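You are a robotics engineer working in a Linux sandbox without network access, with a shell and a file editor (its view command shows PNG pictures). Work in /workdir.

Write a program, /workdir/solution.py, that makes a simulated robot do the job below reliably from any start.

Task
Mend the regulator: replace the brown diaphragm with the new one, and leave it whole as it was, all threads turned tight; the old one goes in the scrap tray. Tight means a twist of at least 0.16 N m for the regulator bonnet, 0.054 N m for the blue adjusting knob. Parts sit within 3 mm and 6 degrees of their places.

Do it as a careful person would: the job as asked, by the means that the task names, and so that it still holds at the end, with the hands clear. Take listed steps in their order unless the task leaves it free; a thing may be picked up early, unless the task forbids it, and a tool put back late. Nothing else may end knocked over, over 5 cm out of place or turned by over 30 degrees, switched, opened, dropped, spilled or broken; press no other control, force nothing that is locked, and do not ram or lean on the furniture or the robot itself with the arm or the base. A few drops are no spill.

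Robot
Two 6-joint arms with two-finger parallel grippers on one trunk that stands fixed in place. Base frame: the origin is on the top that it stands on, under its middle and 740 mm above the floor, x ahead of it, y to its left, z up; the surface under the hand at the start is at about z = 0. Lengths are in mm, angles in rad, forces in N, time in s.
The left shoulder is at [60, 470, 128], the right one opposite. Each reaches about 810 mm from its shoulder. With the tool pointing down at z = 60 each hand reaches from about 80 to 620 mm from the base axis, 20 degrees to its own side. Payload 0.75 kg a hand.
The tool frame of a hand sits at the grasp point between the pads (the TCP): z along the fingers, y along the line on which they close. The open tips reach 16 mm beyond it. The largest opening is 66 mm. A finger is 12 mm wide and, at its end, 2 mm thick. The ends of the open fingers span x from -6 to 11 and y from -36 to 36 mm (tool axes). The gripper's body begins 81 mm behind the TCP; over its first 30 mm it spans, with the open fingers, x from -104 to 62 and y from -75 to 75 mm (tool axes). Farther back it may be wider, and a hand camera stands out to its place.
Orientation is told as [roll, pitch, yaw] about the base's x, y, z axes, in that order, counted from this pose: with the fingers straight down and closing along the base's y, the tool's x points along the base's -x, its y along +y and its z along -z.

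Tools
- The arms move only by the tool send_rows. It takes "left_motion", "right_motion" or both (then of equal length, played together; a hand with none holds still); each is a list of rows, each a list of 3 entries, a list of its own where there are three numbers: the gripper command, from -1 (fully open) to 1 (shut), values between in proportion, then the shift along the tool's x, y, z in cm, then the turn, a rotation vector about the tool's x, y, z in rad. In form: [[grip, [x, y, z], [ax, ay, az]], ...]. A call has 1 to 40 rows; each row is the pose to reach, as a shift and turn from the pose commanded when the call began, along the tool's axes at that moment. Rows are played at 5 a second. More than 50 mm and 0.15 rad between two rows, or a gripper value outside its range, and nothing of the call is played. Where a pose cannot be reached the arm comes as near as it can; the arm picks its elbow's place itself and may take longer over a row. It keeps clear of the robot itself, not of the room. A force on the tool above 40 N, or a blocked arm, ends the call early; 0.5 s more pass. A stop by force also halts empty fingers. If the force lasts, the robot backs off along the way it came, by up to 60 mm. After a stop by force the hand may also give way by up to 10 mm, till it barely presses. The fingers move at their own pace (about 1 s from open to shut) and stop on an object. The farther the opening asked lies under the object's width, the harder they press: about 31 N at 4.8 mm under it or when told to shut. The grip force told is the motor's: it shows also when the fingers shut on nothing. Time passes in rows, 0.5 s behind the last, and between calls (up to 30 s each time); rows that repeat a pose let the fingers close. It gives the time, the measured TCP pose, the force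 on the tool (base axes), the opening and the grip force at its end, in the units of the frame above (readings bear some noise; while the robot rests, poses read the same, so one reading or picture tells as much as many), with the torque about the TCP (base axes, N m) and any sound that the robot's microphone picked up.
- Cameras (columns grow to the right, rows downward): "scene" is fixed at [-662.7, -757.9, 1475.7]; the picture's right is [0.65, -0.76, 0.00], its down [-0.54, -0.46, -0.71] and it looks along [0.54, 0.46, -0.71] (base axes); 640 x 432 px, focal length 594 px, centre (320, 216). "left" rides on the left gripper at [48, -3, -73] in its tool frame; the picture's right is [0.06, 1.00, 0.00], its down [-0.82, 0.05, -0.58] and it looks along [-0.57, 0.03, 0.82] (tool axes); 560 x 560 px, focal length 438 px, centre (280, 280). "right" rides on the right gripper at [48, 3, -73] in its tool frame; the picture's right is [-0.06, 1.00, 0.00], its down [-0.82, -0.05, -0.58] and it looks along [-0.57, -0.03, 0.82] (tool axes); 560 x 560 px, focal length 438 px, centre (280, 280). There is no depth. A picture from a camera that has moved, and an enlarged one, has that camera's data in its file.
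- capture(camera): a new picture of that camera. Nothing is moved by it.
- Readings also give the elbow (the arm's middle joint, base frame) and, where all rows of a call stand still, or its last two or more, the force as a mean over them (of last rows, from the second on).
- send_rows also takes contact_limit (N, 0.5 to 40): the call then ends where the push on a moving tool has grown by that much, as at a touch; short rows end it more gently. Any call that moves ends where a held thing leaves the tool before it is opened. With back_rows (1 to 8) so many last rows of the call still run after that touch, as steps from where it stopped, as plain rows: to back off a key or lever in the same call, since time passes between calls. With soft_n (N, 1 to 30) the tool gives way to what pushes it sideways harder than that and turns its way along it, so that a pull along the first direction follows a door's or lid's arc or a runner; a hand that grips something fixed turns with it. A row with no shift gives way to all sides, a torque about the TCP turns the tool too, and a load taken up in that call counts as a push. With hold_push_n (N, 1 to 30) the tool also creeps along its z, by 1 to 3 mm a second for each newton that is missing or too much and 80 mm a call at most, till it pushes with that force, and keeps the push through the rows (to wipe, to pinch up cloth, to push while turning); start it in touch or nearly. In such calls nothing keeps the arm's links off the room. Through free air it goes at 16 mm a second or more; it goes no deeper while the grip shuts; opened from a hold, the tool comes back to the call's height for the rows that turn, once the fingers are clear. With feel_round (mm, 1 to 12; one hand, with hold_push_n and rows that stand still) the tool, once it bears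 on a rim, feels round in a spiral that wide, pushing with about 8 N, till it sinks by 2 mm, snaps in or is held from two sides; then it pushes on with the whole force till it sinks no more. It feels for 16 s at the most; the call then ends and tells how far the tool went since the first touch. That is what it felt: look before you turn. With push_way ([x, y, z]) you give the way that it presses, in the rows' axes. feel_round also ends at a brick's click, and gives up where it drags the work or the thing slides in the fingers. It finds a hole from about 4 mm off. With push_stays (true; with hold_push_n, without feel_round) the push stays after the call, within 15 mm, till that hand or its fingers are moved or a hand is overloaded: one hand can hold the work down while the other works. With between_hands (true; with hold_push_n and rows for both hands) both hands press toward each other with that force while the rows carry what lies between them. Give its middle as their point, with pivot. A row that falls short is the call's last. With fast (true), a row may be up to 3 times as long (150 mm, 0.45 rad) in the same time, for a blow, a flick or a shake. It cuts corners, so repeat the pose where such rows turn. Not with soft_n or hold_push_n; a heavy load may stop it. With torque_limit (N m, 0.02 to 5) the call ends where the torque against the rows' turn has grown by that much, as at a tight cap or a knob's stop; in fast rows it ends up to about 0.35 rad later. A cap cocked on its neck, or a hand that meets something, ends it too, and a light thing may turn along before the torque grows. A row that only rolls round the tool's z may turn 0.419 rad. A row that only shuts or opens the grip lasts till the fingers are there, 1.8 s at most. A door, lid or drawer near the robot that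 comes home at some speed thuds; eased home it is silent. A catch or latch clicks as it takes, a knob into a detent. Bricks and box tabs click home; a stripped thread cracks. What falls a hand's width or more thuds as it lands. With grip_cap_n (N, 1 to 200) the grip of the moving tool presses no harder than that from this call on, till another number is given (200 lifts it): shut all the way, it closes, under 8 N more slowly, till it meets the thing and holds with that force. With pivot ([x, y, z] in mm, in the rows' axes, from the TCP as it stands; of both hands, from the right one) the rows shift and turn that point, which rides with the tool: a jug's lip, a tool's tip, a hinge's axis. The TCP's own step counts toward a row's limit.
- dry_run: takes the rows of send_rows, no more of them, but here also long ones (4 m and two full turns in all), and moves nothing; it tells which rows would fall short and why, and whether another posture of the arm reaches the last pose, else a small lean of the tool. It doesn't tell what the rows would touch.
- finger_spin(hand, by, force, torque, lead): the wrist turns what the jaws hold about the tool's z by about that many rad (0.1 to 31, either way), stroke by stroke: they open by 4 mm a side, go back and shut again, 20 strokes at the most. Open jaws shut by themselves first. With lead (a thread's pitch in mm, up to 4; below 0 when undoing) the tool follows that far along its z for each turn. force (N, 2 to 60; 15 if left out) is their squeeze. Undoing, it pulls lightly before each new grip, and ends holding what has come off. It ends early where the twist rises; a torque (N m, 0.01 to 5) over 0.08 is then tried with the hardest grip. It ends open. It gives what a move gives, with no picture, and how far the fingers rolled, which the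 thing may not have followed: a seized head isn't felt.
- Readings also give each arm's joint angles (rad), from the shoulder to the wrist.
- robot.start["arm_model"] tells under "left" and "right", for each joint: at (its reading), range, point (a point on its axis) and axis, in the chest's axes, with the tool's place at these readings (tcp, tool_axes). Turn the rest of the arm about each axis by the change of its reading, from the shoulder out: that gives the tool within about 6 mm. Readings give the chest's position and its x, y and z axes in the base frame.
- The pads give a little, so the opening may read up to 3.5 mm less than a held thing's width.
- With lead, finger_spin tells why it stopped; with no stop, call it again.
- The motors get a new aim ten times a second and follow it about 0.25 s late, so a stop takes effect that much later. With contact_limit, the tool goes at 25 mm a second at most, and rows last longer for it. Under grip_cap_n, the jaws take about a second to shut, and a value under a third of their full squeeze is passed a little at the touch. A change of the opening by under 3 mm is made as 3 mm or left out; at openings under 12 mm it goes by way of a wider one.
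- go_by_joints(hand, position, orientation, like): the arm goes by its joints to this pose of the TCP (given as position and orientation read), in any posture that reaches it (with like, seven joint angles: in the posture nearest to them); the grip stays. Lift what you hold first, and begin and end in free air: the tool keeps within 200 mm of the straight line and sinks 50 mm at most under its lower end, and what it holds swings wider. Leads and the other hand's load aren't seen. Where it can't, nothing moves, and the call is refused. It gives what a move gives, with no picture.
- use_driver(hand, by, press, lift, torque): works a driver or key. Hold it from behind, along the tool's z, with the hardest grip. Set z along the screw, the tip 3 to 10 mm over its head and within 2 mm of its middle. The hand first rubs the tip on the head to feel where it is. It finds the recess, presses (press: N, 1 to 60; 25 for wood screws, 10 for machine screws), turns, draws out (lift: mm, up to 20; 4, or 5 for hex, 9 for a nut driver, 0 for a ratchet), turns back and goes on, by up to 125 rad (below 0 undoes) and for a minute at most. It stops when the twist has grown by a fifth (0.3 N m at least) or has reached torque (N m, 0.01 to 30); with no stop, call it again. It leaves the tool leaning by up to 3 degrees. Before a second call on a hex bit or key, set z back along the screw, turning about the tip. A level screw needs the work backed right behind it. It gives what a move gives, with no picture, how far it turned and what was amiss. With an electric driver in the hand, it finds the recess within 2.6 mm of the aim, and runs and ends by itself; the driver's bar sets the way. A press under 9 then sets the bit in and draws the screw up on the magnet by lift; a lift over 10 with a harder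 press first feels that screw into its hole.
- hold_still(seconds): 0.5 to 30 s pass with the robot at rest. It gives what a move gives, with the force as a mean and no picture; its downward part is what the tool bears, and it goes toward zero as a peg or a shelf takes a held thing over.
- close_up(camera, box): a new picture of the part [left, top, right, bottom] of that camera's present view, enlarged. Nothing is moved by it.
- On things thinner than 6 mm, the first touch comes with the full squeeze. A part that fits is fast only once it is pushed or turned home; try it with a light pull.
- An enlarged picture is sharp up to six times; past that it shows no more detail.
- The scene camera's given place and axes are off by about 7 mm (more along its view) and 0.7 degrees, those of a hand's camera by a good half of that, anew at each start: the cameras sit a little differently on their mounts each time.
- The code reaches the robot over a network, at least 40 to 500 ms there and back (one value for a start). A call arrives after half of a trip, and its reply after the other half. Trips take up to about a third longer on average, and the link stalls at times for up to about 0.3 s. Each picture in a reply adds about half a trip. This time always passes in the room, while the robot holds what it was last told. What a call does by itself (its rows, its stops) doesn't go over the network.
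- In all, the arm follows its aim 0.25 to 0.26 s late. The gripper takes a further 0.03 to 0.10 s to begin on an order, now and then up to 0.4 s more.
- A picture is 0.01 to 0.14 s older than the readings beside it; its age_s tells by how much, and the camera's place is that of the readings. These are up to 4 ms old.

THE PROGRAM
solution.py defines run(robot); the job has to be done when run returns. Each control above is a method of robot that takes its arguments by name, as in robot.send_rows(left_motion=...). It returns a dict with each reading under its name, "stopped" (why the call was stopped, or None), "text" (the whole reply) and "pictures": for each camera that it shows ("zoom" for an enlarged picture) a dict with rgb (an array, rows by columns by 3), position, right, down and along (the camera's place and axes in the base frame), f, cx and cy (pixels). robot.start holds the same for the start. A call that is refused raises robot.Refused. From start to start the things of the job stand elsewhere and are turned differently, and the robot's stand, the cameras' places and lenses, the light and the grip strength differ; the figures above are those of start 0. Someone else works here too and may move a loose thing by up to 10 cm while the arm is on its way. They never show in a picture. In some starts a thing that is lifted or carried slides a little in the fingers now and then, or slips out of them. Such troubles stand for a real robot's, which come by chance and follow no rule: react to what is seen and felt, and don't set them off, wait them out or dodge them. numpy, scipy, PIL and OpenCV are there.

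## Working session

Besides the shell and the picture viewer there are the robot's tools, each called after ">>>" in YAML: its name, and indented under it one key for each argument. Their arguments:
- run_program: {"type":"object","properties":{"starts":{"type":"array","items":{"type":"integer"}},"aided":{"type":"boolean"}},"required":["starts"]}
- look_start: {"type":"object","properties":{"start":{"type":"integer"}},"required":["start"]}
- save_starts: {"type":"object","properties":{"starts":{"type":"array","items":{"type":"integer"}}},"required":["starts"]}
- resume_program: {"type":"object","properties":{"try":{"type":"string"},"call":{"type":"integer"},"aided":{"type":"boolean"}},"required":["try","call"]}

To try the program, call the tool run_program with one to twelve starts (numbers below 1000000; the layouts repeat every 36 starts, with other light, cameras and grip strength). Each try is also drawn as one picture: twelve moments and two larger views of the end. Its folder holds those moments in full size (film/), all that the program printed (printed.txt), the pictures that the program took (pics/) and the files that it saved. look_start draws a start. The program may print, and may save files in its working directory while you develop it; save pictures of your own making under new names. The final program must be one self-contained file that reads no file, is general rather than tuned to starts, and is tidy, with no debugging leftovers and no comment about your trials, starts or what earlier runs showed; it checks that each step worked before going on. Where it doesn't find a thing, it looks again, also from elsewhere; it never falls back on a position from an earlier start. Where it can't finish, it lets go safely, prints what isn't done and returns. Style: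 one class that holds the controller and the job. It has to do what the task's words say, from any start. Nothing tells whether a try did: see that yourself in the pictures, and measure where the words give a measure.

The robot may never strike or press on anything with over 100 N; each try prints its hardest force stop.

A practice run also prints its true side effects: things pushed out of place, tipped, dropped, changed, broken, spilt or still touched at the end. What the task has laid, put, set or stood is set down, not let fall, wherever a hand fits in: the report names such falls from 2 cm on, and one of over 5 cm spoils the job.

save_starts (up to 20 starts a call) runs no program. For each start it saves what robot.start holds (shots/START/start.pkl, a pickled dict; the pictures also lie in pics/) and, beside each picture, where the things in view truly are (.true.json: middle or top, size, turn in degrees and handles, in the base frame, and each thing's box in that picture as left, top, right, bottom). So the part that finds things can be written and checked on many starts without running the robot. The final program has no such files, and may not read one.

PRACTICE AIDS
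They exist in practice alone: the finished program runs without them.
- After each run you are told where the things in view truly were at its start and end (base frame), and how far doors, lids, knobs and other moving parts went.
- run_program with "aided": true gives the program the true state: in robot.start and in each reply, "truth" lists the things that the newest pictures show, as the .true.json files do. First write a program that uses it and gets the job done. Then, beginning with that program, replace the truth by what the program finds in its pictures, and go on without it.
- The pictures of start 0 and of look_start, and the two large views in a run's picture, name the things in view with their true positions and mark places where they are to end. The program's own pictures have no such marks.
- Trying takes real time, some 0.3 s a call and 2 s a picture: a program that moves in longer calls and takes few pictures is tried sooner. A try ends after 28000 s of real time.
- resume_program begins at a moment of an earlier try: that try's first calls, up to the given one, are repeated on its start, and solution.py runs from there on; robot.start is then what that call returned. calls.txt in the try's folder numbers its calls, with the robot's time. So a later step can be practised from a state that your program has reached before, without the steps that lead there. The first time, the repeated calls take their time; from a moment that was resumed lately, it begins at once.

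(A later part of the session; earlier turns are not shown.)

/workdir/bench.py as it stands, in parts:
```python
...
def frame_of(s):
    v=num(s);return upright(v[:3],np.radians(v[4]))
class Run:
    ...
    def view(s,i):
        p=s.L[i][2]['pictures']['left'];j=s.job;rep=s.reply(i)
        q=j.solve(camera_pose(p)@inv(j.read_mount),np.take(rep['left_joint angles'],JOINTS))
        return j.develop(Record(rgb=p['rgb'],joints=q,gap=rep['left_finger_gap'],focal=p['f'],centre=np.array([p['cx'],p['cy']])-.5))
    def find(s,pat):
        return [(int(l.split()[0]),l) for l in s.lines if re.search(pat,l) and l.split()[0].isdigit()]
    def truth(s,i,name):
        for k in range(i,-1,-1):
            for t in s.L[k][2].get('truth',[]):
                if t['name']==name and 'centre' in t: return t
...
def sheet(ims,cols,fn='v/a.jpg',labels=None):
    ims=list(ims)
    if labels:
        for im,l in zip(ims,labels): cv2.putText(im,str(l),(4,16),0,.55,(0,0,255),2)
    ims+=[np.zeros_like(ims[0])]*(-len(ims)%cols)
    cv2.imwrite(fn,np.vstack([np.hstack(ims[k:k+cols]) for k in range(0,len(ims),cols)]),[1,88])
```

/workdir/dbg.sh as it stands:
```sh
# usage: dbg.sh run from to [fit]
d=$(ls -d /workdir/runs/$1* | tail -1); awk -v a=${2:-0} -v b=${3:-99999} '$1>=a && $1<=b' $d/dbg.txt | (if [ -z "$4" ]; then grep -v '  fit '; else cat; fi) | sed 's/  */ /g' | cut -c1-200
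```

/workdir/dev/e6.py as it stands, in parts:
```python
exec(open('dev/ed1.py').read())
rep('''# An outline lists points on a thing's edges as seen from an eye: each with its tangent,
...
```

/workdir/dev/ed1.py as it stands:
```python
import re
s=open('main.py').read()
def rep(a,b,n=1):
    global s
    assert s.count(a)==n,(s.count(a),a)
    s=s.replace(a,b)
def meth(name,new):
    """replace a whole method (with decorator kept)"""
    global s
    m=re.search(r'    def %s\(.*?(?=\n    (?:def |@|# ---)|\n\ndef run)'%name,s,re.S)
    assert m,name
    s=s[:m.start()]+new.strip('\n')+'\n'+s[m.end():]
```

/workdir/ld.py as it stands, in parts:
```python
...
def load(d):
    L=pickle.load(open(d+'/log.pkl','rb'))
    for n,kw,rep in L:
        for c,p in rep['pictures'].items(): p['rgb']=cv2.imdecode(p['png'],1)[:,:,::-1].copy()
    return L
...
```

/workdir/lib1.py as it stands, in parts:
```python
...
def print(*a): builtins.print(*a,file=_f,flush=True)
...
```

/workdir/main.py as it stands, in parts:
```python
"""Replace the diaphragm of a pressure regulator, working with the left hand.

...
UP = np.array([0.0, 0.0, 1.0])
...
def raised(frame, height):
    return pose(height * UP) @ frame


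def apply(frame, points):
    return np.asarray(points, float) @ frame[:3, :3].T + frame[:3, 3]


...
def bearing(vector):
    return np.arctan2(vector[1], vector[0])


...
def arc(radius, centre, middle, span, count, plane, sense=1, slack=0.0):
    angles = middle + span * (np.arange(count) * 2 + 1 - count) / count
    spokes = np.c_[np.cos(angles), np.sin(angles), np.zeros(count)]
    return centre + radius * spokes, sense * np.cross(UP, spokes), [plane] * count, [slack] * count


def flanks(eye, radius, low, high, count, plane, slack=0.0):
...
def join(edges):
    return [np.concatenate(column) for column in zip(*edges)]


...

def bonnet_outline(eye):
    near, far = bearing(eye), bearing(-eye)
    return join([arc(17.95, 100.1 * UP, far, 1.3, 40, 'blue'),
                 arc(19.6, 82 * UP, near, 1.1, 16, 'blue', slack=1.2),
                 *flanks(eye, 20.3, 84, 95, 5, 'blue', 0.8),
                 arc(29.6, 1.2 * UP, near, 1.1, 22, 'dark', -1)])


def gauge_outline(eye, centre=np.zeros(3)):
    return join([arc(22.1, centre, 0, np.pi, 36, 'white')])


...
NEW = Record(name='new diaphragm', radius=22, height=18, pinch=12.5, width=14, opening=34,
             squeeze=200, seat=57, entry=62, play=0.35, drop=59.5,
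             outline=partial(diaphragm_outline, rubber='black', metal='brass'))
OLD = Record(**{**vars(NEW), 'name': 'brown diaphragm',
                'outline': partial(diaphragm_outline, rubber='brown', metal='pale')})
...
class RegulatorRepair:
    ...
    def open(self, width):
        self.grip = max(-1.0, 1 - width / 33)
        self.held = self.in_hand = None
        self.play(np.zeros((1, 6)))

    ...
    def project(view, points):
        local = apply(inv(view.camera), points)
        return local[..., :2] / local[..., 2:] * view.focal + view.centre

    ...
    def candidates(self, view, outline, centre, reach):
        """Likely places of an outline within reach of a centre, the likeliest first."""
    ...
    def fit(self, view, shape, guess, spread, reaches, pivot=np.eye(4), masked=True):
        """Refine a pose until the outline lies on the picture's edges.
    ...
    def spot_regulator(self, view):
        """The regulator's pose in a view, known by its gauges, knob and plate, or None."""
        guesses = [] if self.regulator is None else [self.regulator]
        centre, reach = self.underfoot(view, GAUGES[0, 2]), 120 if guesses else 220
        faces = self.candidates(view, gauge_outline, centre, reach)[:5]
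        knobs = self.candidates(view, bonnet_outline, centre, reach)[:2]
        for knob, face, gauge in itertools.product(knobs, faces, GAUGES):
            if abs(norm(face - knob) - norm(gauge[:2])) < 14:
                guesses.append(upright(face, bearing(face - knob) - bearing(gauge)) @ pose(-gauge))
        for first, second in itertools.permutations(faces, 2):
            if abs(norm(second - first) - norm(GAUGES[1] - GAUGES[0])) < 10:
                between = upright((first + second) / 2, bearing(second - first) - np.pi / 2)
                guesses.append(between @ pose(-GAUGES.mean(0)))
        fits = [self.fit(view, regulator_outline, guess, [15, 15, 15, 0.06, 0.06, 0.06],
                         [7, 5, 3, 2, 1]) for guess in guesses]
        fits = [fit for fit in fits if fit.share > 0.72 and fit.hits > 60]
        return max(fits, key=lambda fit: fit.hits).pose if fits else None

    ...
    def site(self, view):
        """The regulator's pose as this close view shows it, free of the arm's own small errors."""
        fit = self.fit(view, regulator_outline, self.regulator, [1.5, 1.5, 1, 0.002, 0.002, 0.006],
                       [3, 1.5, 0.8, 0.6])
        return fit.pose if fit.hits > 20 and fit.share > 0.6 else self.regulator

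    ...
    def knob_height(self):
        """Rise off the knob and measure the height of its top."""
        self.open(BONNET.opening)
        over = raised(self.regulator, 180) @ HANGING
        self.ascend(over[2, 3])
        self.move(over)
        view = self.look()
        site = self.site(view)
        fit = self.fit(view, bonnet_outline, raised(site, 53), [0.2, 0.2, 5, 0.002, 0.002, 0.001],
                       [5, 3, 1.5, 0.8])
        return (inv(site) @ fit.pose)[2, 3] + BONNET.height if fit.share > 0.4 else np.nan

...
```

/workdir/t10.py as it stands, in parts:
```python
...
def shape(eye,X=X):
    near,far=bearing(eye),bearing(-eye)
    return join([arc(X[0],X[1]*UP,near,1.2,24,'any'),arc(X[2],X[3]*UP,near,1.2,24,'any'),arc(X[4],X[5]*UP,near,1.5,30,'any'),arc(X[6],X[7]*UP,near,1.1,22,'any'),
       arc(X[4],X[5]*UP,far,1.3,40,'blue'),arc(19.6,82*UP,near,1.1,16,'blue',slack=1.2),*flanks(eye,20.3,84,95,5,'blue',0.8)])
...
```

```bash
cd /workdir && cat t10.py; echo ------; cat t9.py; echo -----; cat t8.py; echo ----; cat t7.py; cat dev/id1.py; cat ld.py; ls dev
```

```text
from bench import *
import pickle
V=[]
for p in ('030_start9','030_start4','030_start2','027_start3','026_start8','027_start5','027_start1','027_start0'):
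    R=Run(p);j=R.job;seen=set()
    for i,l in R.find(r'fit bonnet fit\(<'):
        v=num(l.split('fit(')[1])
        if i in seen or v[-1]<.42 or R.L[i][0]!='capture': continue
        seen.add(i)
        w=R.view(i);f=upright(v[:3],0);eye=apply(inv(f),w.camera[:3,3])
        if eye[2]<230 and len([x for x in V if x[0]==p])<12: V.append((p,i,j,w,f))
print(len(V))
X=np.array([19.5,61,17,64.5,17.95,100.1,29.6,1.2])
def shape(eye,X=X):
    near,far=bearing(eye),bearing(-eye)
    return join([arc(X[0],X[1]*UP,near,1.2,24,'any'),arc(X[2],X[3]*UP,near,1.2,24,'any'),arc(X[4],X[5]*UP,near,1.5,30,'any'),arc(X[6],X[7]*UP,near,1.1,22,'any'),
       arc(X[4],X[5]*UP,far,1.3,40,'blue'),arc(19.6,82*UP,near,1.1,16,'blue',slack=1.2),*flanks(eye,20.3,84,95,5,'blue',0.8)])
F=[j.fit(w,bonnet_outline,f,[2,2,2,.03,.03,.001],[2,1,.6]).pose for p,i,j,w,f in V]
for it in range(4):
    F=[j.fit(w,shape,f,[1,1,1,.02,.02,.001],[1.0,.6]).pose for (p,i,j,w,_),f in zip(V,F)]
    T=[]
    for (p,i,j,w,_),f in zip(V,F):
        eye=apply(inv(f),w.camera[:3,3]);o=shape(eye);px=j.project(w,apply(f,o[0]))
        seen=((px>3)&(px<556)).all(1);seen[seen]=w.free[tuple(px[seen].astype(int).T[::-1])]
        found,t,n=j.edges(w,f,o,3);T.append((eye,found&seen,t,n,o[3]*w.focal/norm(eye),seen))
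    def res(x):
        out=[]
        for k,((p,i,j,w,_),f,(eye,ok,t,n,sl,_)) in enumerate(zip(V,F,T)):
            d=x[8+5*k:13+5*k];g=f@pose(d[:3],turn([d[3]/50,d[4]/50,0]))
            out.append((((j.project(w,apply(g,shape(eye,x[:8])[0]))-t)*n).sum(1)/np.hypot(.5,sl))[ok]);out.append(d/1.5)
        out.append([(x[4]-17.95)/.02,(x[5]-100.1)/.02])
        return np.concatenate(out)
    X[:]=least_squares(res,np.r_[X,np.zeros(5*len(V))],loss='cauchy',max_nfev=6).x[:8];print(X,flush=True)
ims=[];lab=[]
for (p,i,j,w,_),f,(eye,ok,t,n,sl,seen) in zip(V,F,T):
    m=((j.project(w,apply(f,shape(eye)[0]))-t)*n).sum(1);g=ok&(abs(m)<1.3+1.5*sl)
    print(p,i,eye.round(),'tilt %.1f'%np.degrees(tilt(f)),['%d/%d'%(a.sum(),b.sum()) for a,b in zip(np.split(g,[24,48,78,100,140,156]),np.split(seen,[24,48,78,100,140,156]))])
    ims.append(cv2.resize(draw(j,w,shape,f),None,fx=.7,fy=.7));lab.append(p[4:]+' %d'%i)
k=np.linspace(0,len(ims)-1,8).astype(int)
sheet([ims[a] for a in k],4,labels=[lab[a] for a in k])
------
from bench import *
# radial edge energy of near-side circles on the bonnet, over views with a well-known pose
E=[];rs=np.arange(12,33,.25);zs=np.arange(-2,104,.5)
for p in ('030_start9','030_start4','030_start2','027_start3','026_start8','027_start5'):
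    R=Run(p);j=R.job
    for i,l in R.find(r'detect view bonnet.* 40 -> <')[:3]:
        v=R.view(i);f=frame_of(l.split('->')[1]);eye=apply(inv(f),v.camera[:3,3])
        g=cv2.GaussianBlur(v.rgb.astype(np.float32).mean(2),(0,0),.8);gx,gy=cv2.Sobel(g,-1,1,0),cv2.Sobel(g,-1,0,1)
        a=bearing(eye)+np.linspace(-1.25,1.25,41)
        P=np.stack(np.broadcast_arrays(rs[:,None,None]*np.cos(a),rs[:,None,None]*np.sin(a),zs[None,:,None]),-1)
        px=j.project(v,apply(f,P));t=unit(np.gradient(px,axis=2));c=np.moveaxis(px,-1,0)[::-1]
        e=np.sqrt(abs(-map_coordinates(gx,c,order=1)*t[...,1]+map_coordinates(gy,c,order=1)*t[...,0])).mean(2)
        E.append(e/e.mean());print(p,i,eye)
E=np.mean(E,0)
pk=(E==maximum_filter(E,(9,9)))&(E>1.45)
for a,b in sorted(zip(*np.nonzero(pk)),key=lambda ab:ab[1]): print(rs[a],zs[b],round(E[a,b],2))
cv2.imwrite('v/a.jpg',cv2.resize(np.uint8(np.clip(E.T[::-1]*90,0,255)),None,fx=3,fy=4,interpolation=cv2.INTER_NEAREST))
-----
import sys,numpy as np
from t7 import *
for p in ('030_start4','030_start9','030_start2','026_start8'):
    L=load(rundir(p))
    D=np.array([np.take(L[o['i']][2]['left_joint angles'],M.JOINTS)-o['q1'] for o in joints_log(p)])*1e3
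    print(p,'mean',D.mean(0),'std',D.std(0),'max',abs(D).max(0))
----
# joint-level view of a run: command-before, motion, command-after (mrad)
import sys,numpy as np
from rp import *
import main as M
np.set_printoptions(suppress=True,precision=1,linewidth=220,floatmode='fixed',sign=' ')
def joints_log(p):
    L=load(rundir(p))
    class R: start=L[0][2]
    j=M.RegulatorRepair(R);aim=M.read_pose(L[0][2]);out=[]
    for i,(n,k,r) in enumerate(L):
        if n!='send_rows' or 'left_motion' not in k: continue
        q0=j.joints.copy();c0=j.solve(aim,q0)
        rows=k['left_motion']
        cs=[]
        for row in rows:
            cs.append(j.solve(aim@M.pose(np.array(row[1])*10,M.turn(row[2])),cs[-1] if cs else c0))
        aim=aim@M.pose(np.array(rows[-1][1])*10,M.turn(rows[-1][2]))
        j.note(r)
        if r['stopped'] or 'as far' in r['text']: aim=M.read_pose(r)
        out.append(dict(i=i,q0=q0,c0=c0,cs=np.array(cs),q1=j.joints.copy(),stopped=r['stopped'],grip=rows[-1][0],t=r['t']))
    return out
if __name__=='__main__':
    a,b=int(sys.argv[2]),int(sys.argv[3])
    f=lambda v:' '.join('%5.1f'%x for x in v*1e3)
    for o in joints_log(sys.argv[1]):
        if a<=o['i']<=b: print(o['i'],'n%2d'%len(o['cs']),'cmd-q0',f(o['cs'][-1]-o['q0']),'| moved',f(o['q1']-o['q0']),'| left',f(o['cs'][-1]-o['q1']))

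def run(robot):
    import pickle
    j=RegulatorRepair(robot)
    j.clear_right_hand()
    j.move(j.stance([250,200,280],0))
    j.move(j.stance([300,120,190],0))
    out=[]
    def cmd(c,n=1,c0=None):
        q0=j.joints.copy();p0=read_pose(j.reply);c0=j.solve(j.aim,q0)
        j.play(j.steps(np.linspace(c0,c,n+1)[1:]))
        out.append(dict(c0=c0,c=c.copy(),q0=q0,q1=j.joints.copy(),n=n,p0=p0,p1=read_pose(j.reply),J=j.chain(q0)[1],rep=np.take(j.reply['left_joint angles'],JOINTS),tag=tag))
    tag='centre'
    base=j.joints.copy();c=base+j.lag.mean(0);res=[]
    for k in range(4):
        s=(-1)**k
        cmd(c+s*0.04*np.array([1,1,-1,1,1,1]),6);res.append(out[-1]['c']-j.joints)
    cen=np.mean(res,0);print('centre',cen*1e3,'res',(np.array(res)*1e3).round(1))
    cmd(base+cen,6)
    for i in (0,3,4,1):
        for n in (1,3):
            sizes={0:(2,3.5,5,8,12),3:(5,7,10,14,20),4:(5,7,10,14,20),1:(12,15,18,22,28)}[i]
            for d in sizes:
                for s in (1,1,-1,-1):
                    tag=(i,n,d*s)
                    c=j.joints+cen;c[i]+=s*d/1000
                    cmd(c,n)
    pickle.dump((cen,out),open('id.pkl','wb'))
import pickle,numpy as np,cv2,glob
def load(d):
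    L=pickle.load(open(d+'/log.pkl','rb'))
    for n,kw,rep in L:
        for c,p in rep['pictures'].items(): p['rgb']=cv2.imdecode(p['png'],1)[:,:,::-1].copy()
    return L
STD=('t:','left_','right_','chest','left joints','right joints')
def extra(rep): return ' | '.join(l for l in rep['text'].split('\n') if not l.startswith(STD))
e2.py
e3.py
e4.py
e5.py
e6.py
ed1.py
id1.py
map1.py
map2.py
rd.py
rd2.py
```

```bash
cd /workdir && cat > dev/e7.py <<'EOF'
exec(open('dev/ed1.py').read())
a=s.index('def bonnet_outline');b=s.index('def gauge_outline')
s=s[:a]+'''def knob_outline(eye):
    near, far = bearing(eye), bearing(-eye)
    return join([arc(17.9, 100.1 * UP, far, 1.3, 40, 'blue'),
                 arc(17.9, 100.1 * UP, near, 1.5, 24, 'any'),
                 arc(19.6, 82 * UP, near, 1.1, 10, 'blue', slack=1.2),
                 *flanks(eye, 20.3, 84, 95, 5, 'blue', 0.8)])


def bonnet_outline(eye):
    return join([knob_outline(eye),
                 arc(19.45, 61.45 * UP, bearing(eye), 1.2, 24, 'any'),
                 arc(16.92, 64.45 * UP, bearing(eye), 1.2, 24, 'any'),
                 arc(29.47, 2.4 * UP, bearing(eye), 1.1, 22, 'any')])


'''+s[b:]
rep("knobs = self.candidates(view, bonnet_outline, centre, reach)[:2]","knobs = self.candidates(view, knob_outline, centre, reach)[:2]")
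rep("fit = self.fit(view, bonnet_outline, raised(site, 53)","fit = self.fit(view, knob_outline, raised(site, 53)")
open('main.py','w').write(s)
EOF
python3 dev/e7.py && cat > t11.py <<'EOF'
from bench import *
ims=[];lab=[]
for p in ('030_start9','030_start4','030_start2','027_start3','026_start8','027_start5','027_start1','027_start0'):
    R=Run(p);j=R.job
    for i,l in R.find(r'detect view \w+ diaphragm'):
        f=frame_of(l.split('diaphragm')[1])
        if f[2,3]<40: continue
        print(p,re.sub(' +',' ',l)[:150])
EOF
python3 t11.py
```

```text
030_start9  174 detect view brown diaphragm <[202.8 121.9 56.9] t0.0 y2> 40 -> <[203.6 122.7 55.7] t1.2 y2> 
030_start9  178 detect view brown diaphragm <[203.6 122.7 55.7] t1.2 y2> 40 -> <[203.9 122.9 56.2] t1.1 y1> 
030_start9  185 detect view brown diaphragm <[203.9 122.9 56.2] t1.1 y1> 40 -> <[203.9 122.8 56.2] t0.7 y1> 
030_start9  288 detect view new diaphragm <[203.8 122.8 59.6] t1.3 y1> 40 -> <[203. 122.9 61. ] t4.7 y1> 
030_start9  292 detect view new diaphragm <[203. 122.9 61. ] t4.7 y1> 40 -> <[203.6 122.7 57. ] t0.6 y0> 
030_start9  297 detect view new diaphragm <[203.6 122.7 57. ] t0.6 y0> 40 -> <[203.6 122.8 57. ] t0.4 y-0> 
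030_start9  482 detect view new diaphragm <[203.3 121.7 59.8] t1.3 y0> 40 -> <[203.2 121.9 56.9] t1.2 y0> 
030_start4  186 detect view brown diaphragm <[293.1 114.1 56.9] t0.0 y0> 40 -> <[294.7 115.5 55.3] t2.2 y0> 
030_start4  193 detect view brown diaphragm <[294.7 115.5 55.3] t2.2 y0> 40 -> <[295.4 115.8 55.4] t1.0 y0> 
030_start4  200 detect view brown diaphragm <[295.4 115.8 55.4] t1.0 y0> 40 -> <[293.9 114.4 55.8] t0.4 y0> 
030_start4  204 detect view brown diaphragm <[293.9 114.4 55.8] t0.4 y0> 40 -> None 
030_start4  208 detect view brown diaphragm <[293.9 114.4 55.8] t0.4 y0> 130 -> <[292.7 114.4 55.7] t4.2 y0> 
030_start4  212 detect view brown diaphragm <[292.7 114.4 55.7] t4.2 y0> 40 -> <[294.8 115. 55.9] t0.7 y0> 
030_start4  216 detect view brown diaphragm <[294.8 115. 55.9] t0.7 y0> 40 -> <[295.4 115.7 55.8] t1.3 y0> 
030_start4  218 detect view brown diaphragm <[295.4 115.7 55.8] t1.3 y0> 40 -> <[295.3 115.6 56. ] t1.0 y0> 
030_start4  370 detect view new diaphragm <[295.1 114.2 59.8] t2.1 y-0> 40 -> <[293.8 114.1 62.4] t4.1 y-0> 
030_start4  374 detect view new diaphragm <[293.8 114.1 62.4] t4.1 y-0> 40 -> <[293.6 114.2 62.3] t4.1 y-0> 
030_start4  377 detect view new diaphragm <[293.6 114.2 62.3] t4.1 y-0> 40 -> <[294.2 114.5 61.6] t4.4 y-0> 
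030_start4  711 detect view new diaphragm <[295.2 115.3 59.2] t1.7 y0> 40 -> <[294. 115.5 60.3] t6.6 y0> 
030_start4  715 detect view new diaphragm <[294. 115.5 60.3] t6.6 y0> 40 -> <[294. 115.6 60.1] t6.6 y0> 
030_start4  719 detect view new diaphragm <[294. 115.6 60.1] t6.6 y0> 40 -> <[295.1 115.8 58. ] t3.4 y0> 
030_start4  722 detect view new diaphragm <[295.1 115.8 58. ] t3.4 y0> 40 -> <[295.1 115.4 56.9] t0.3 y0> 
030_start4  844 detect view new diaphragm <[295. 114.8 59.8] t1.0 y-0> 40 -> <[293.7 114.8 62.6] t4.4 y-0> 
030_start2  150 detect view brown diaphragm <[144.9 315.5 56.6] t0.0 y-0> 40 -> <[146.6 315.9 55.3] t1.1 y-0> 
030_start2  154 detect view brown diaphragm <[146.6 315.9 55.3] t1.1 y-0> 40 -> <[146.5 316. 55.7] t1.0 y-0> 
027_start3  151 detect view brown diaphragm <[249.2 263.9 57. ] t0.0 y-1> 40 -> <[249.7 263.8 55.7] t0.8 y-1> 
027_start3  155 detect view brown diaphragm <[249.7 263.8 55.7] t0.8 y-1> 40 -> <[249.4 264.1 56.3] t0.7 y-1> 
027_start3  265 detect view new diaphragm <[248.6 264.2 59.9] t1.6 y-1> 40 -> <[249.1 264.1 56.5] t0.5 y-1> 
026_start8  149 detect view brown diaphragm <[304.6 276.1 57.1] t0.0 y0> 40 -> <[305.4 275.9 55.4] t0.8 y0> 
026_start8  153 detect view brown diaphragm <[305.4 275.9 55.4] t0.8 y0> 40 -> <[305.1 275.8 56.2] t0.7 y0> 
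026_start8  160 detect view brown diaphragm <[305.1 275.8 56.2] t0.7 y0> 40 -> <[305.4 276.1 56. ] t0.4 y0> 
026_start8  207 detect view new diaphragm <[305. 276. 58.4] t0.9 y0> 40 -> <[305.3 276.2 56.8] t0.8 y0> 
027_start5  157 detect view brown diaphragm <[246.2 270.8 57.1] t0.0 y1> 40 -> <[247.7 270. 57.2] t0.9 y1> 
027_start5  161 detect view brown diaphragm <[247.7 270. 57.2] t0.9 y1> 40 -> <[248.1 270. 56.5] t0.9 y1> 
027_start5  166 detect view brown diaphragm <[248.1 270. 56.5] t0.9 y1> 40 -> <[247.9 269.8 56.5] t1.2 y1> 
```

```bash
cd /workdir && cat > t11.py <<'EOF'
from bench import *
ims=[];lab=[]
for p,i,part in (('030_start9',174,OLD),('030_start9',185,OLD),('030_start4',186,OLD),('030_start4',204,OLD),('030_start9',288,NEW),('030_start4',370,NEW),('030_start4',711,NEW),('030_start4',844,NEW)):
    R=Run(p);j=R.job;v=R.view(i);site=j.site(v);f=raised(site,57)
    c=j.project(v,apply(f,[0,0,5]));z=2.2
    im=cv2.resize(v.rgb[:,:,::-1],None,fx=z,fy=z,interpolation=cv2.INTER_CUBIC).copy()
    x,y=np.int32(c*z);x=np.clip(x,220,im.shape[1]-220);y=np.clip(y,220,im.shape[0]-220)
    ims.append(im[y-220:y+220,x-220:x+220].copy());lab.append(p[4:]+' %d'%i)
    print(p,i,site[:3,3],R.truth(i,'new diaphragm' if part is NEW else 'brown diaphragm'))
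sheet(ims,4,labels=lab)
EOF
python3 t11.py | cut -c1-260
```

```text
030_start9 174 [203.25 122.15   0.23] {'name': 'brown diaphragm', 'centre': [200.0, 121.0, 66.0], 'size': [44.0, 44.0, 18.0], 'yaw': -90.0, 'tilt': 0, 'foot_top_z': [57.0, 75.0]}
030_start9 185 [203.66 122.11   0.2 ] {'name': 'brown diaphragm', 'centre': [200.0, 121.0, 66.0], 'size': [44.0, 44.0, 18.0], 'yaw': -90.0, 'tilt': 0, 'foot_top_z': [57.0, 75.0]}
030_start4 186 [294.41 114.91   0.25] {'name': 'brown diaphragm', 'centre': [300.0, 120.0, 66.0], 'size': [44.0, 44.0, 18.0], 'yaw': -90.0, 'tilt': 0, 'foot_top_z': [57.0, 75.0]}
030_start4 204 [294.1  114.61  -0.04] {'name': 'brown diaphragm', 'centre': [300.0, 121.0, 66.0], 'size': [44.0, 44.0, 18.0], 'yaw': -83.0, 'tilt': 0, 'foot_top_z': [57.0, 75.0]}
030_start9 288 [203.5  121.98   0.2 ] {'name': 'new diaphragm', 'centre': [200.0, 121.0, 66.0], 'size': [44.0, 44.0, 18.0], 'yaw': -158.0, 'tilt': 0, 'foot_top_z': [57.0, 75.0]}
030_start4 370 [294.39 114.63   0.07] {'name': 'new diaphragm', 'centre': [300.0, 120.0, 66.0], 'size': [44.0, 44.0, 18.0], 'yaw': 51.0, 'tilt': 0, 'foot_top_z': [57.0, 75.0]}
030_start4 711 [294.43 114.57   0.19] {'name': 'new diaphragm', 'centre': [300.0, 121.0, 66.0], 'size': [44.0, 44.0, 18.0], 'yaw': -79.0, 'tilt': 0, 'foot_top_z': [57.0, 75.0]}
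030_start4 844 [294.55 114.77   0.07] {'name': 'new diaphragm', 'centre': [300.0, 120.0, 66.0], 'size': [44.0, 44.0, 18.0], 'yaw': -126.0, 'tilt': 0, 'foot_top_z': [57.0, 75.0]}
```

View /workdir/v/a.jpg

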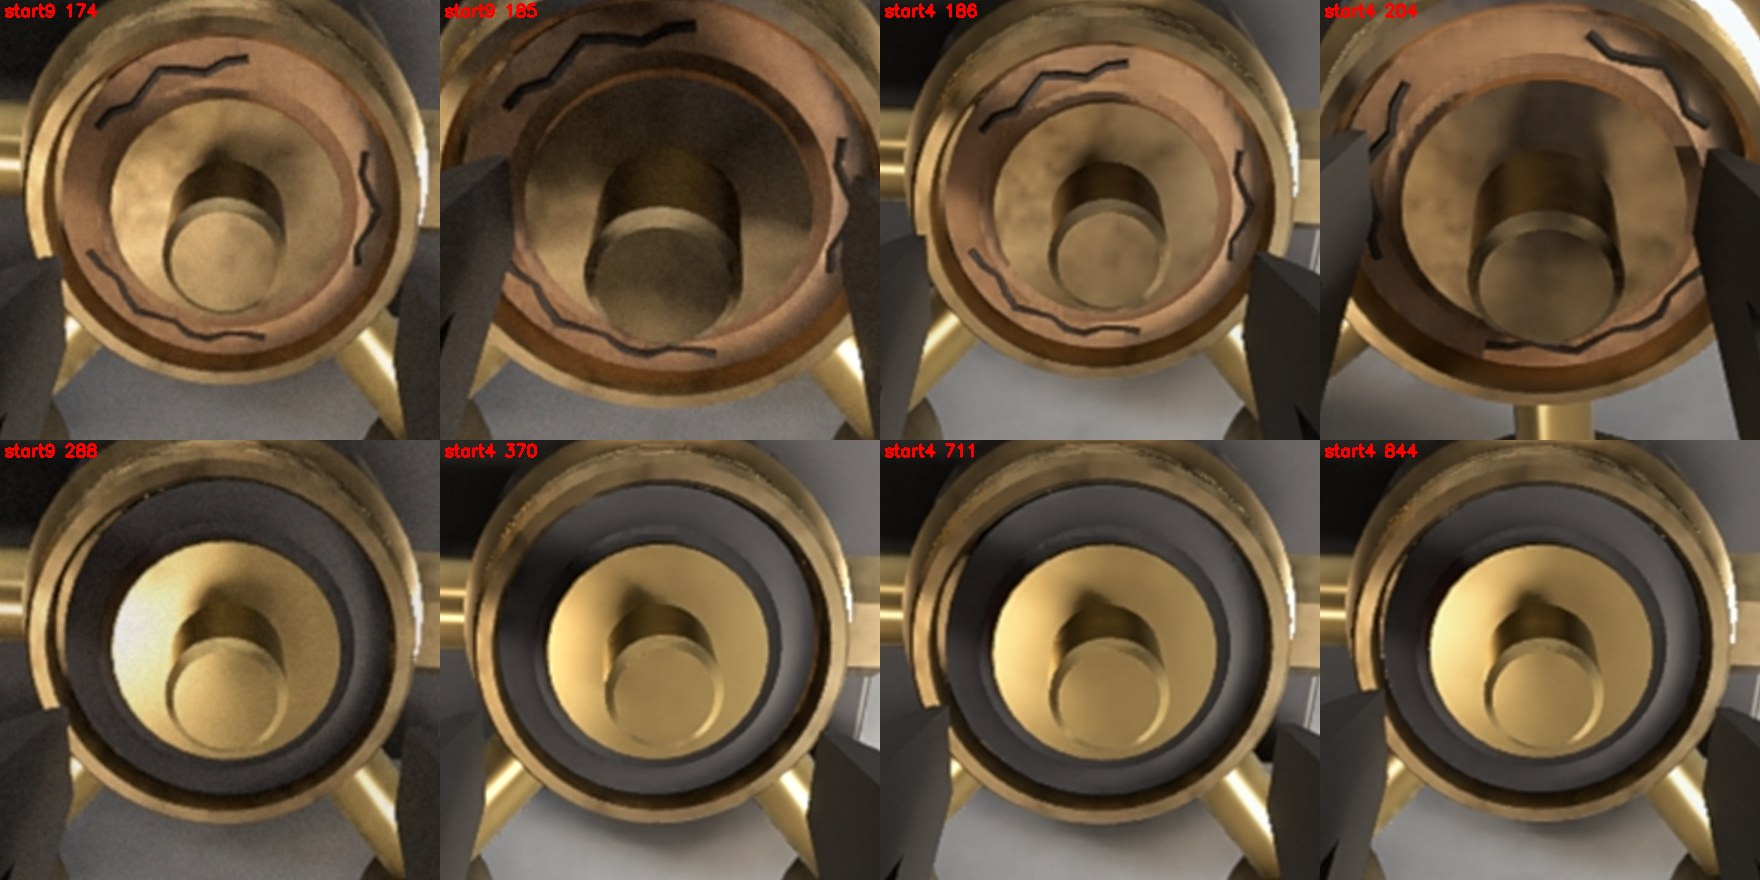

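```bash
cd /workdir && sh dbg.sh 030_start4 285 372 | grep -v admits | cut -c1-170; sh dbg.sh 030_start9 262 290 | cut -c1-170
```

```text
 285 !! None every row is in reach
 285 grasp_pose new diaphragm <[179.4 91.2 -1.8] t0.5 y-90> 1 -> <[179.5 91.3 20.7] t0.0 y-38> 
 286 move -> True n=1 at <[179.4 92. 48.6] t0.1 y-38> err [ 0.1 -0.7 1.6] F[0.4, 1.6, 2.4]
 287 detect view new diaphragm <[179.4 91.2 -1.8] t0.5 y-90> 40 -> <[180.7 91.6 -1.3] t0.0 y-90> 
 287 settle -> True n=0 at <[179.4 92. 48.6] t0.1 y-38> err [ 1.3 -0.3 2.2] F[0.4, 1.6, 2.4]
 288 move -> True n=1 at <[181.6 91.2 24.5] t0.1 y-38> err [-0.9 0.4 -1.3] F[0.5, -1.5, 4.6]
 290 settle -> True n=2 at <[180.5 91.8 21.6] t0.4 y-38> err [ 0.2 -0.1 -0.3] F[0.4, 0.1, 0.5]
 291 detect view new diaphragm <[180.7 91.6 -1.3] t0.0 y-90> 40 -> <[181. 91.7 -1. ] t0.2 y-90> 
 292 shut 200 -> None gap 13.2 force 33.1
 293 < pick -> True 
 294 TRUE new diaphragm [186.0, 96.0, 20.0] tilt 0 [11.0, 29.0]
 294 move -> True n=1 at <[180.2 93.2 32.7] t0.4 y-38> err [ 0.6 -1. 0.7] F[-0.5, 0.3, -7.7]
 295 inspect -> True in_hand [-1.03 0.2 22.39] axis [0.3 0.1] place <[180.3 92.9 10.2] t0.2 y-38>
 295 > install new diaphragm t=477.7
 296 TRUE new diaphragm [186.0, 97.0, 81.0] tilt 0 [72.0, 90.0]
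 296 move -> True n=1 at <[179.6 94. 93.5] t0.5 y-38> err [ 0.6 -0.8 1. ] F[-0.5, -1.0, -6.8]
 297 TRUE new diaphragm [297.0, 119.0, 84.0] tilt 0 [75.0, 93.0]
 297 move -> True n=1 at <[291.7 113.9 97.2] t0.5 y-0> err [ 0.5 -0. -0.9] F[-7.0, 9.0, -1.5]
 298 TRUE new diaphragm [298.0, 119.0, 84.0] tilt 0 [75.0, 93.0]
 298 inspect -> True in_hand [-1.02 0.19 22.35] axis [0.4 0. ] place <[292.8 114.5 75.1] t0.2 y-0>
 298 site view -> <[294.8 114.9 0.4] t0.0 y0> 
 299 TRUE new diaphragm [299.0, 119.0, 80.0] tilt 1 [71.0, 89.0]
 300 TRUE new diaphragm [299.0, 120.0, 79.0] tilt 1 [70.0, 89.0]
 300 settle -> True n=2 at <[293.6 113.8 92.6] t0.8 y0> err [0.4 0.8 0.1] F[-6.2, 8.6, 0.6]
 301 inspect -> True in_hand [-1.01 0.18 22.32] axis [0.3 0.1] place <[294.3 114.8 70.3] t0.6 y0>
 301 site view -> <[294.8 115. 0.2] t0.0 y0> 
 302 TRUE new diaphragm [301.0, 119.0, 76.0] tilt 1 [66.0, 85.0]
 303 TRUE new diaphragm [301.0, 121.0, 74.0] tilt 1 [64.0, 83.0]
 304 TRUE new diaphragm [299.0, 120.0, 75.0] tilt 1 [66.0, 85.0]
 305 TRUE new diaphragm [300.0, 120.0, 75.0] tilt 1 [66.0, 85.0]
 306 TRUE new diaphragm [300.0, 120.0, 76.0] tilt 1 [66.0, 85.0]
 307 TRUE new diaphragm [300.0, 119.0, 76.0] tilt 1 [66.0, 85.0]
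 308 TRUE new diaphragm [301.0, 120.0, 75.0] tilt 1 [65.0, 85.0]
 309 TRUE new diaphragm [300.0, 120.0, 75.0] tilt 1 [65.0, 85.0]
 310 TRUE new diaphragm [300.0, 119.0, 75.0] tilt 1 [65.0, 85.0]
 311 TRUE new diaphragm [300.0, 120.0, 75.0] tilt 1 [65.0, 85.0]
 313 TRUE new diaphragm [301.0, 119.0, 75.0] tilt 1 [66.0, 85.0]
 315 TRUE new diaphragm [300.0, 119.0, 75.0] tilt 1 [66.0, 85.0]
 315 settle -> False n=14 at <[293.9 113.5 88.6] t1.3 y1> err [ 0.3 1. -0.6] F[0.4, 0.3, -2.4]
 316 inspect -> True in_hand [-1. 0.16 22.31] axis [0.4 0.1] place <[294.5 114.6 66.2] t1.0 y1>
 316 site view -> <[294.7 115. 0.2] t0.0 y0> 
 317 TRUE new diaphragm [300.0, 120.0, 75.0] tilt 1 [66.0, 85.0]
 318 TRUE new diaphragm [299.0, 120.0, 75.0] tilt 2 [65.0, 85.0]
 319 TRUE new diaphragm [301.0, 121.0, 75.0] tilt 2 [65.0, 85.0]
 320 TRUE new diaphragm [300.0, 119.0, 75.0] tilt 1 [65.0, 85.0]
 323 TRUE new diaphragm [300.0, 120.0, 75.0] tilt 1 [65.0, 85.0]
 326 TRUE new diaphragm [299.0, 120.0, 73.0] tilt 2 [64.0, 83.0]
 327 TRUE new diaphragm [301.0, 119.0, 75.0] tilt 1 [65.0, 84.0]
 328 TRUE new diaphragm [300.0, 120.0, 75.0] tilt 2 [65.0, 85.0]
 330 settle -> False n=14 at <[294.4 114. 88.6] t1.6 y0> err [-0.3 0.5 -0.6] F[-2.8, 4.6, -3.8]
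 331 TRUE new diaphragm [300.0, 120.0, 75.0] tilt 1 [66.0, 85.0]
 331 inspect -> True in_hand [-1.03 0.19 22.34] axis [0.4 0.1] place <[295. 115.3 66.3] t1.4 y0>
 331 site view -> <[294.7 115. 0.2] t0.0 y0> 
 332 TRUE new diaphragm [301.0, 119.0, 76.0] tilt 1 [66.0, 85.0]
 333 TRUE new diaphragm [301.0, 119.0, 75.0] tilt 1 [66.0, 85.0]
 334 TRUE new diaphragm [299.0, 120.0, 75.0] tilt 2 [65.0, 85.0]
 335 TRUE new diaphragm [300.0, 119.0, 75.0] tilt 1 [65.0, 85.0]
 336 TRUE new diaphragm [300.0, 120.0, 75.0] tilt 2 [65.0, 85.0]
 339 TRUE new diaphragm [301.0, 120.0, 75.0] tilt 2 [65.0, 85.0]
 340 TRUE new diaphragm [300.0, 120.0, 75.0] tilt 2 [66.0, 85.0]
 341 TRUE new diaphragm [300.0, 120.0, 73.0] tilt 2 [63.0, 83.0]
 342 TRUE new diaphragm [300.0, 120.0, 75.0] tilt 2 [65.0, 85.0]
 343 TRUE new diaphragm [300.0, 119.0, 75.0] tilt 1 [65.0, 85.0]
 344 TRUE new diaphragm [300.0, 120.0, 75.0] tilt 2 [65.0, 85.0]
 345 TRUE new diaphragm [301.0, 119.0, 75.0] tilt 1 [66.0, 85.0]
 345 settle -> False n=14 at <[295.6 112.7 88.7] t1.4 y0> err [-1.6 1.8 -0.7] F[2.6, -5.7, -1.7]
 346 TRUE new diaphragm [301.0, 118.0, 75.0] tilt 1 [66.0, 85.0]
 346 inspect -> True in_hand [-1.02 0.17 22.33] axis [0.4 0.1] place <[296.2 113.5 66.2] t1.0 y0>
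 346 site view -> <[294.6 114.9 -0.1] t0.0 y0> 
 347 TRUE new diaphragm [300.0, 120.0, 74.0] tilt 2 [64.0, 84.0]
 348 TRUE new diaphragm [300.0, 119.0, 74.0] tilt 2 [65.0, 84.0]
 350 TRUE new diaphragm [300.0, 119.0, 75.0] tilt 2 [65.0, 84.0]
 352 TRUE new diaphragm [300.0, 120.0, 75.0] tilt 2 [65.0, 85.0]
 353 TRUE new diaphragm [300.0, 119.0, 75.0] tilt 2 [65.0, 85.0]
 357 TRUE new diaphragm [300.0, 120.0, 75.0] tilt 2 [65.0, 85.0]
 359 TRUE new diaphragm [300.0, 120.0, 74.0] tilt 2 [64.0, 84.0]
 360 settle -> False n=14 at <[294.1 113.6 87.7] t2.2 y-0> err [-0.2 0.8 0. ] F[-4.7, 7.5, -2.4]
 361 TRUE new diaphragm [300.0, 120.0, 71.0] tilt 2 [61.0, 82.0]
 362 TRUE new diaphragm [300.0, 119.0, 71.0] tilt 2 [61.0, 81.0]
 363 TRUE new diaphragm [300.0, 119.0, 70.0] tilt 2 [60.0, 80.0]
 365 TRUE new diaphragm [300.0, 119.0, 68.0] tilt 3 [58.0, 78.0]
 365 creep 59.40 [-1.02 0.17 22.33] -> True n=5 at <[294.8 113.3 81.5] t2.7 y-0> F[-3.5, 4.6, 1.8]
 366 inspect -> True in_hand [-0.94 0.15 21.71] axis [1.4 0.1] place <[294.9 114.3 59.4] t2.0 y-0>
 366 > release new diaphragm t=539.3
 368 TRUE new diaphragm [300.0, 120.0, 66.0] tilt 0 [57.0, 75.0]
 369 move -> True n=1 at <[296.4 110.5 114.6] t2.4 y-0> err [-0.5 1.6 -1.6] F[0.2, 0.1, -7.0]
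 370 detect view new diaphragm <[295.1 114.2 59.8] t2.1 y-0> 40 -> <[293.8 114.1 62.4] t4.1 y-0> 
 370 < release -> <[293.8 114.1 62.4] t4.1 y-0> 
 370 site view -> <[294.4 114.6 0.1] t0.0 y0> 
 370 < install -> False 
 370 > pick new diaphragm 2 t=544.2
 372 !! None every row is in reach
 372 grasp_pose new diaphragm <[293.8 114.1 62.4] t4.1 y-0> 2 -> <[292.9 113.9 84.9] t0.0 y0> 
 262 detect view new diaphragm <[230.7 -38. -0.2] t0.5 y168> 40 -> <[230.8 -38.3 0.1] t0.4 y168> 
 263 shut 200 -> None gap 13.5 force 26.3
 264 < pick -> True 
 265 TRUE new diaphragm [227.0, -40.0, 21.0] tilt 0 [12.0, 30.0]
 265 move -> True n=1 at <[230.9 -38.8 33. ] t0.4 y-37> err [-0.1 0.6 1. ] F[1.0, -0.3, -8.3]
 266 inspect -> True in_hand [-0.75 0.54 21.86] axis [ 0.4 -0.3] place <[231.5 -38.6 11.5] t0.4 y-37>
 266 > install new diaphragm t=472.0
 267 TRUE new diaphragm [227.0, -41.0, 81.0] tilt 0 [72.0, 90.0]
 267 move -> True n=1 at <[231.4 -39.1 93.3] t0.4 y-37> err [-0.5 0.2 0.8] F[0.3, -1.7, -7.0]
 268 TRUE new diaphragm [198.0, 120.0, 88.0] tilt 1 [78.0, 97.0]
 268 move -> True n=1 at <[201.3 121.6 100. ] t1.4 y1> err [ 0.9 -0.2 -4.2] F[2.9, -7.8, -2.4]
 269 inspect -> True in_hand [-0.57 0.5 21.6 ] axis [ 0.1 -0.2] place <[201.7 121.7 78.7] t1.1 y1>
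 269 site view -> <[203.3 122. 0.4] t0.0 y1> 
 270 TRUE new diaphragm [199.0, 122.0, 83.0] tilt 0 [74.0, 92.0]
 270 move -> True n=1 at <[201.9 123.8 95.2] t0.4 y2> err [ 1. -2.3 -0.2] F[-3.7, 8.2, -2.1]
 271 TRUE new diaphragm [200.0, 121.0, 79.0] tilt 0 [70.0, 89.0]
 272 TRUE new diaphragm [200.0, 119.0, 79.0] tilt 0 [70.0, 88.0]
 272 settle -> True n=2 at <[203.3 121. 91.7] t0.6 y1> err [-0.5 0.5 0.2] F[0.5, -0.8, 1.2]
 273 inspect -> True in_hand [-0.57 0.48 21.6 ] axis [ 0.2 -0.2] place <[203.8 121.3 70.2] t0.4 y1>
 273 site view -> <[203.4 122.1 0. ] t0.0 y2> 
 274 TRUE new diaphragm [201.0, 118.0, 76.0] tilt 0 [67.0, 85.0]
 275 TRUE new diaphragm [200.0, 120.0, 74.0] tilt 1 [64.0, 83.0]
 276 TRUE new diaphragm [200.0, 119.0, 77.0] tilt 0 [68.0, 86.0]
 277 TRUE new diaphragm [201.0, 120.0, 76.0] tilt 0 [66.0, 85.0]
 278 TRUE new diaphragm [200.0, 119.0, 74.0] tilt 1 [65.0, 83.0]
 279 TRUE new diaphragm [200.0, 119.0, 75.0] tilt 0 [66.0, 85.0]
 279 settle -> True n=6 at <[203.3 120.8 87.8] t0.3 y2> err [-0.3 0.5 -0.7] F[2.8, -8.3, -3.7]
 280 inspect -> True in_hand [-0.54 0.46 21.56] axis [ 0.1 -0.1] place <[203.9 121.6 66.5] t0.2 y2>
 280 site view -> <[203.5 122. 0.2] t0.0 y2> 
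 281 TRUE new diaphragm [201.0, 120.0, 72.0] tilt 1 [63.0, 82.0]
 282 TRUE new diaphragm [201.0, 120.0, 70.0] tilt 1 [61.0, 80.0]
 283 TRUE new diaphragm [200.0, 120.0, 69.0] tilt 1 [59.0, 78.0]
 283 creep 59.71 [-0.54 0.46 21.56] -> True n=3 at <[203.5 121.9 81. ] t1.1 y1> F[-2.5, 4.3, 1.8]
 284 inspect -> True in_hand [-0.52 0.49 21.45] axis [ 0.3 -0.3] place <[203.7 122.9 59.8] t1.2 y1>
 284 > release new diaphragm t=491.4
 286 TRUE new diaphragm [200.0, 121.0, 66.0] tilt 0 [57.0, 75.0]
 287 move -> True n=1 at <[203.6 123.3 111.7] t1.5 y2> err [ 0.1 -1.6 0.8] F[0.4, -0.5, -7.2]
 288 detect view new diaphragm <[203.8 122.8 59.6] t1.3 y1> 40 -> <[203. 122.9 61. ] t4.7 y1> 
 288 < release -> <[203. 122.9 61. ] t4.7 y1> 
 288 site view -> <[203.5 122. 0.2] t0.0 y2> 
 288 < install -> False 
 288 > pick new diaphragm 2 t=496.8
 290 !! None every row is in reach
 290 admits <[202.2 122.3 83.4] t0.0 y2> -> True 
 290 grasp_pose new diaphragm <[203. 122.9 61. ] t4.7 y1> 2 -> <[202.2 122.3 83.4] t0.0 y2> 
```

```bash
cd /workdir && cat runs/031_start4/printed.txt | head -8; python3 - <<'EOF'
import pickle,numpy as np
np.set_printoptions(suppress=True,precision=1,linewidth=220)
for r in ('031_start4','031_start9'):
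    cen,out=pickle.load(open('runs/%s/id.pkl'%r,'rb'))
    print(r,'cen',cen*1e3)
    for i in (0,3,4,1):
        for n in (1,3):
            rows=[o for o in out if o['tag']!='centre' and o['tag'][0]==i and o['tag'][1]==n]
            print('j',i,'n',n,' '.join('%g:%.1f'%(o['tag'][2],(o['q1']-o['q0'])[i]*1e3) for o in rows))
            oth=np.array([(o['q1']-o['q0'])*1e3 for o in rows]);oth[:,i]=0
            print('      others rms',np.sqrt((oth**2).mean(0)),'max',abs(oth).max(0))
EOF
```

```text
centre [-3.78745356 -8.19998853 -1.09712066  9.59570747 -0.57655129 -5.6023024 ] res [[ -3.5   2.   -5.   16.7  -0.6  -6.4]
 [ -6.6 -19.4   4.    5.9  -0.7  -4.9]
 [  1.    3.   -7.5  10.6   1.5   0.3]
 [ -6.1 -18.4   4.    5.2  -2.6 -11.3]]
031_start4 cen [-3.8 -8.2 -1.1  9.6 -0.6 -5.6]
j 0 n 1 2:0.6 2:0.9 -2:0.0 -2:0.0 3.5:1.8 3.5:0.3 -3.5:0.0 -3.5:-1.1 5:3.0 5:2.9 -5:-1.1 -5:-1.1 8:6.2 8:5.8 -8:-7.8 -8:-7.6 12:10.2 12:6.7 -12:-8.7 -12:-8.1
      others rms [0.  0.5 0.8 0.7 1.2 2.1] max [0.  1.8 2.2 1.7 4.2 5.6]
j 0 n 3 2:0.0 2:-0.1 -2:0.5 -2:-0.1 3.5:3.9 3.5:2.9 -3.5:0.5 -3.5:0.0 5:2.2 5:3.3 -5:-0.9 -5:-0.2 8:6.3 8:5.8 -8:-2.6 -8:-4.1 12:10.6 12:9.1 -12:-11.6 -12:-7.7
      others rms [0.  0.7 0.9 1.  1.3 1.2] max [0.  2.1 2.  2.2 3.2 2.9]
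j 3 n 1 5:2.0 5:0.0 -5:-0.8 -5:0.0 7:2.2 7:0.0 -7:0.0 -7:0.0 10:1.1 10:9.4 -10:-8.6 -10:-9.4 14:8.9 14:9.8 -14:-8.6 -14:-10.2 20:15.2 20:15.1 -20:-16.8 -20:-17.2
      others rms [0.3 0.9 1.3 0.  1.5 1.1] max [0.8 2.2 2.6 0.  4.1 2.2]
j 3 n 3 5:-0.0 5:0.0 -5:0.0 -5:-1.7 7:2.8 7:-0.0 -7:0.0 -7:-0.8 10:1.4 10:0.0 -10:-8.6 -10:-10.2 14:11.9 14:12.5 -14:-10.8 -14:-8.0 20:13.3 20:14.2 -20:-15.0 -20:-13.0
      others rms [0.6 0.7 0.6 0.  0.8 0.6] max [1.1 1.5 1.2 0.  1.6 1.6]
j 4 n 1 5:-0.0 5:-0.1 -5:0.3 -5:0.3 7:3.1 7:-0.0 -7:-3.9 -7:-4.8 10:2.9 10:2.8 -10:-10.7 -10:-5.8 14:9.8 14:10.7 -14:-13.5 -14:-10.0 20:12.3 20:14.2 -20:-16.6 -20:-17.5
      others rms [0.4 0.6 0.9 1.2 0.  0.6] max [1.4 1.3 1.9 3.2 0.  1.6]
j 4 n 3 5:1.3 5:0.3 -5:0.6 -5:-0.7 7:4.3 7:0.6 -7:1.4 -7:-0.7 10:1.4 10:-0.5 -10:-7.7 -10:-9.2 14:4.2 14:4.1 -14:-3.7 -14:-9.2 20:15.8 20:12.4 -20:-18.7 -20:-20.6
      others rms [0.5 0.7 1.1 1.1 0.  0.8] max [0.9 1.8 3.2 2.5 0.  2. ]
j 1 n 1 12:1.5 12:4.5 -12:-0.4 -12:-0.3 15:4.9 15:3.9 -15:-0.0 -15:-0.0 18:4.6 18:6.3 -18:-8.2 -18:-6.5 22:9.8 22:9.5 -22:-6.4 -22:-7.0 28:11.9 28:13.8 -28:-19.2 -28:-14.8
      others rms [0.7 0.  1.2 1.  1.8 1.1] max [1.7 0.  3.3 1.8 3.9 2.3]
j 1 n 3 12:1.3 12:3.2 -12:0.1 -12:-0.5 15:4.3 15:1.9 -15:-2.7 -15:-0.0 18:3.9 18:6.6 -18:-3.5 -18:-2.6 22:13.7 22:11.1 -22:-6.8 -22:-10.1 28:12.7 28:14.6 -28:-12.0 -28:-11.4
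      others rms [0.4 0.  0.8 1.  2.1 0.7] max [0.9 0.  2.3 2.4 4.1 1.8]
031_start9 cen [-2.4 -9.   2.5  4.5 -1.9 -3.8]
j 0 n 1 2:-0.1 2:0.0 -2:-1.6 -2:-0.0 3.5:-0.0 3.5:-0.1 -3.5:-0.3 -3.5:-0.7 5:2.6 5:0.0 -5:-0.3 -5:-2.1 8:6.5 8:6.4 -8:-8.0 -8:-5.4 12:12.4 12:10.8 -12:-8.2 -12:-7.9
      others rms [0.  1.  1.5 0.9 1.3 2.1] max [0.  3.5 5.5 3.1 4.1 6.2]
j 0 n 3 2:-0.0 2:0.0 -2:-0.0 -2:-0.1 3.5:0.0 3.5:0.2 -3.5:-0.1 -3.5:-0.4 5:1.8 5:0.5 -5:-2.8 -5:-3.9 8:5.2 8:4.7 -8:-3.7 -8:-6.0 12:8.1 12:9.1 -12:-8.1 -12:-4.7
      others rms [0.  0.7 1.1 1.3 0.9 1.5] max [0.  1.8 2.6 4.2 2.6 3.9]
j 3 n 1 5:4.4 5:-0.0 -5:-4.4 -5:-0.5 7:4.4 7:3.6 -7:-3.6 -7:-4.4 10:4.4 10:5.8 -10:-9.4 -10:-1.6 14:11.4 14:8.9 -14:-9.4 -14:-13.0 20:15.6 20:16.7 -20:-15.5 -20:-16.6
      others rms [0.6 0.7 1.1 0.  1.8 0.9] max [1.  1.5 3.2 0.  4.7 2. ]
j 3 n 3 5:3.9 5:-0.0 -5:-4.8 -5:-2.2 7:3.9 7:4.8 -7:-5.5 -7:-3.6 10:4.8 10:4.4 -10:-6.4 -10:-7.0 14:6.9 14:10.0 -14:-12.8 -14:-13.1 20:17.8 20:13.6 -20:-17.2 -20:-16.7
      others rms [0.6 0.9 1.8 0.  1.6 1.2] max [1.8 1.9 4.6 0.  4.  3.2]
j 4 n 1 5:0.0 5:-0.3 -5:-6.3 -5:0.0 7:-0.5 7:-0.2 -7:-5.2 -7:-0.0 10:-1.2 10:1.8 -10:-6.9 -10:-5.5 14:11.0 14:9.4 -14:-11.9 -14:-13.2 20:7.9 20:12.5 -20:-12.8 -20:-9.5
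      others rms [0.5 0.6 1.9 1.2 0.  0.7] max [1.2 1.2 6.3 2.3 0.  1.7]
j 4 n 3 5:3.6 5:0.9 -5:0.2 -5:-0.3 7:-3.6 7:4.6 -7:-1.1 -7:0.1 10:-0.9 10:0.1 -10:-3.7 -10:-5.9 14:2.9 14:1.3 -14:-6.6 -14:-4.4 20:13.7 20:15.2 -20:-13.8 -20:-17.4
      others rms [0.5 0.9 2.8 1.2 0.  1. ] max [0.9 1.7 8.4 3.6 0.  2.9]
j 1 n 1 12:0.4 12:-0.2 -12:-1.6 -12:-3.0 15:-1.4 15:1.0 -15:-8.9 -15:-8.4 18:1.8 18:-0.1 -18:-6.2 -18:-7.5 22:6.0 22:4.1 -22:-10.3 -22:-9.5 28:8.6 28:11.1 -28:-19.2 -28:-20.6
      others rms [0.6 0.  2.7 1.5 2.6 1.1] max [1.9 0.  6.1 3.4 5.2 3.1]
j 1 n 3 12:1.4 12:-0.4 -12:-2.8 -12:-1.9 15:0.4 15:0.3 -15:-8.8 -15:-10.1 18:0.3 18:0.6 -18:-10.2 -18:-10.5 22:5.9 22:3.8 -22:-16.7 -22:-12.2 28:10.0 28:10.9 -28:-21.2 -28:-16.8
      others rms [0.6 0.  2.8 1.2 2.3 1.1] max [1.5 0.  5.5 2.4 5.2 1.9]
```

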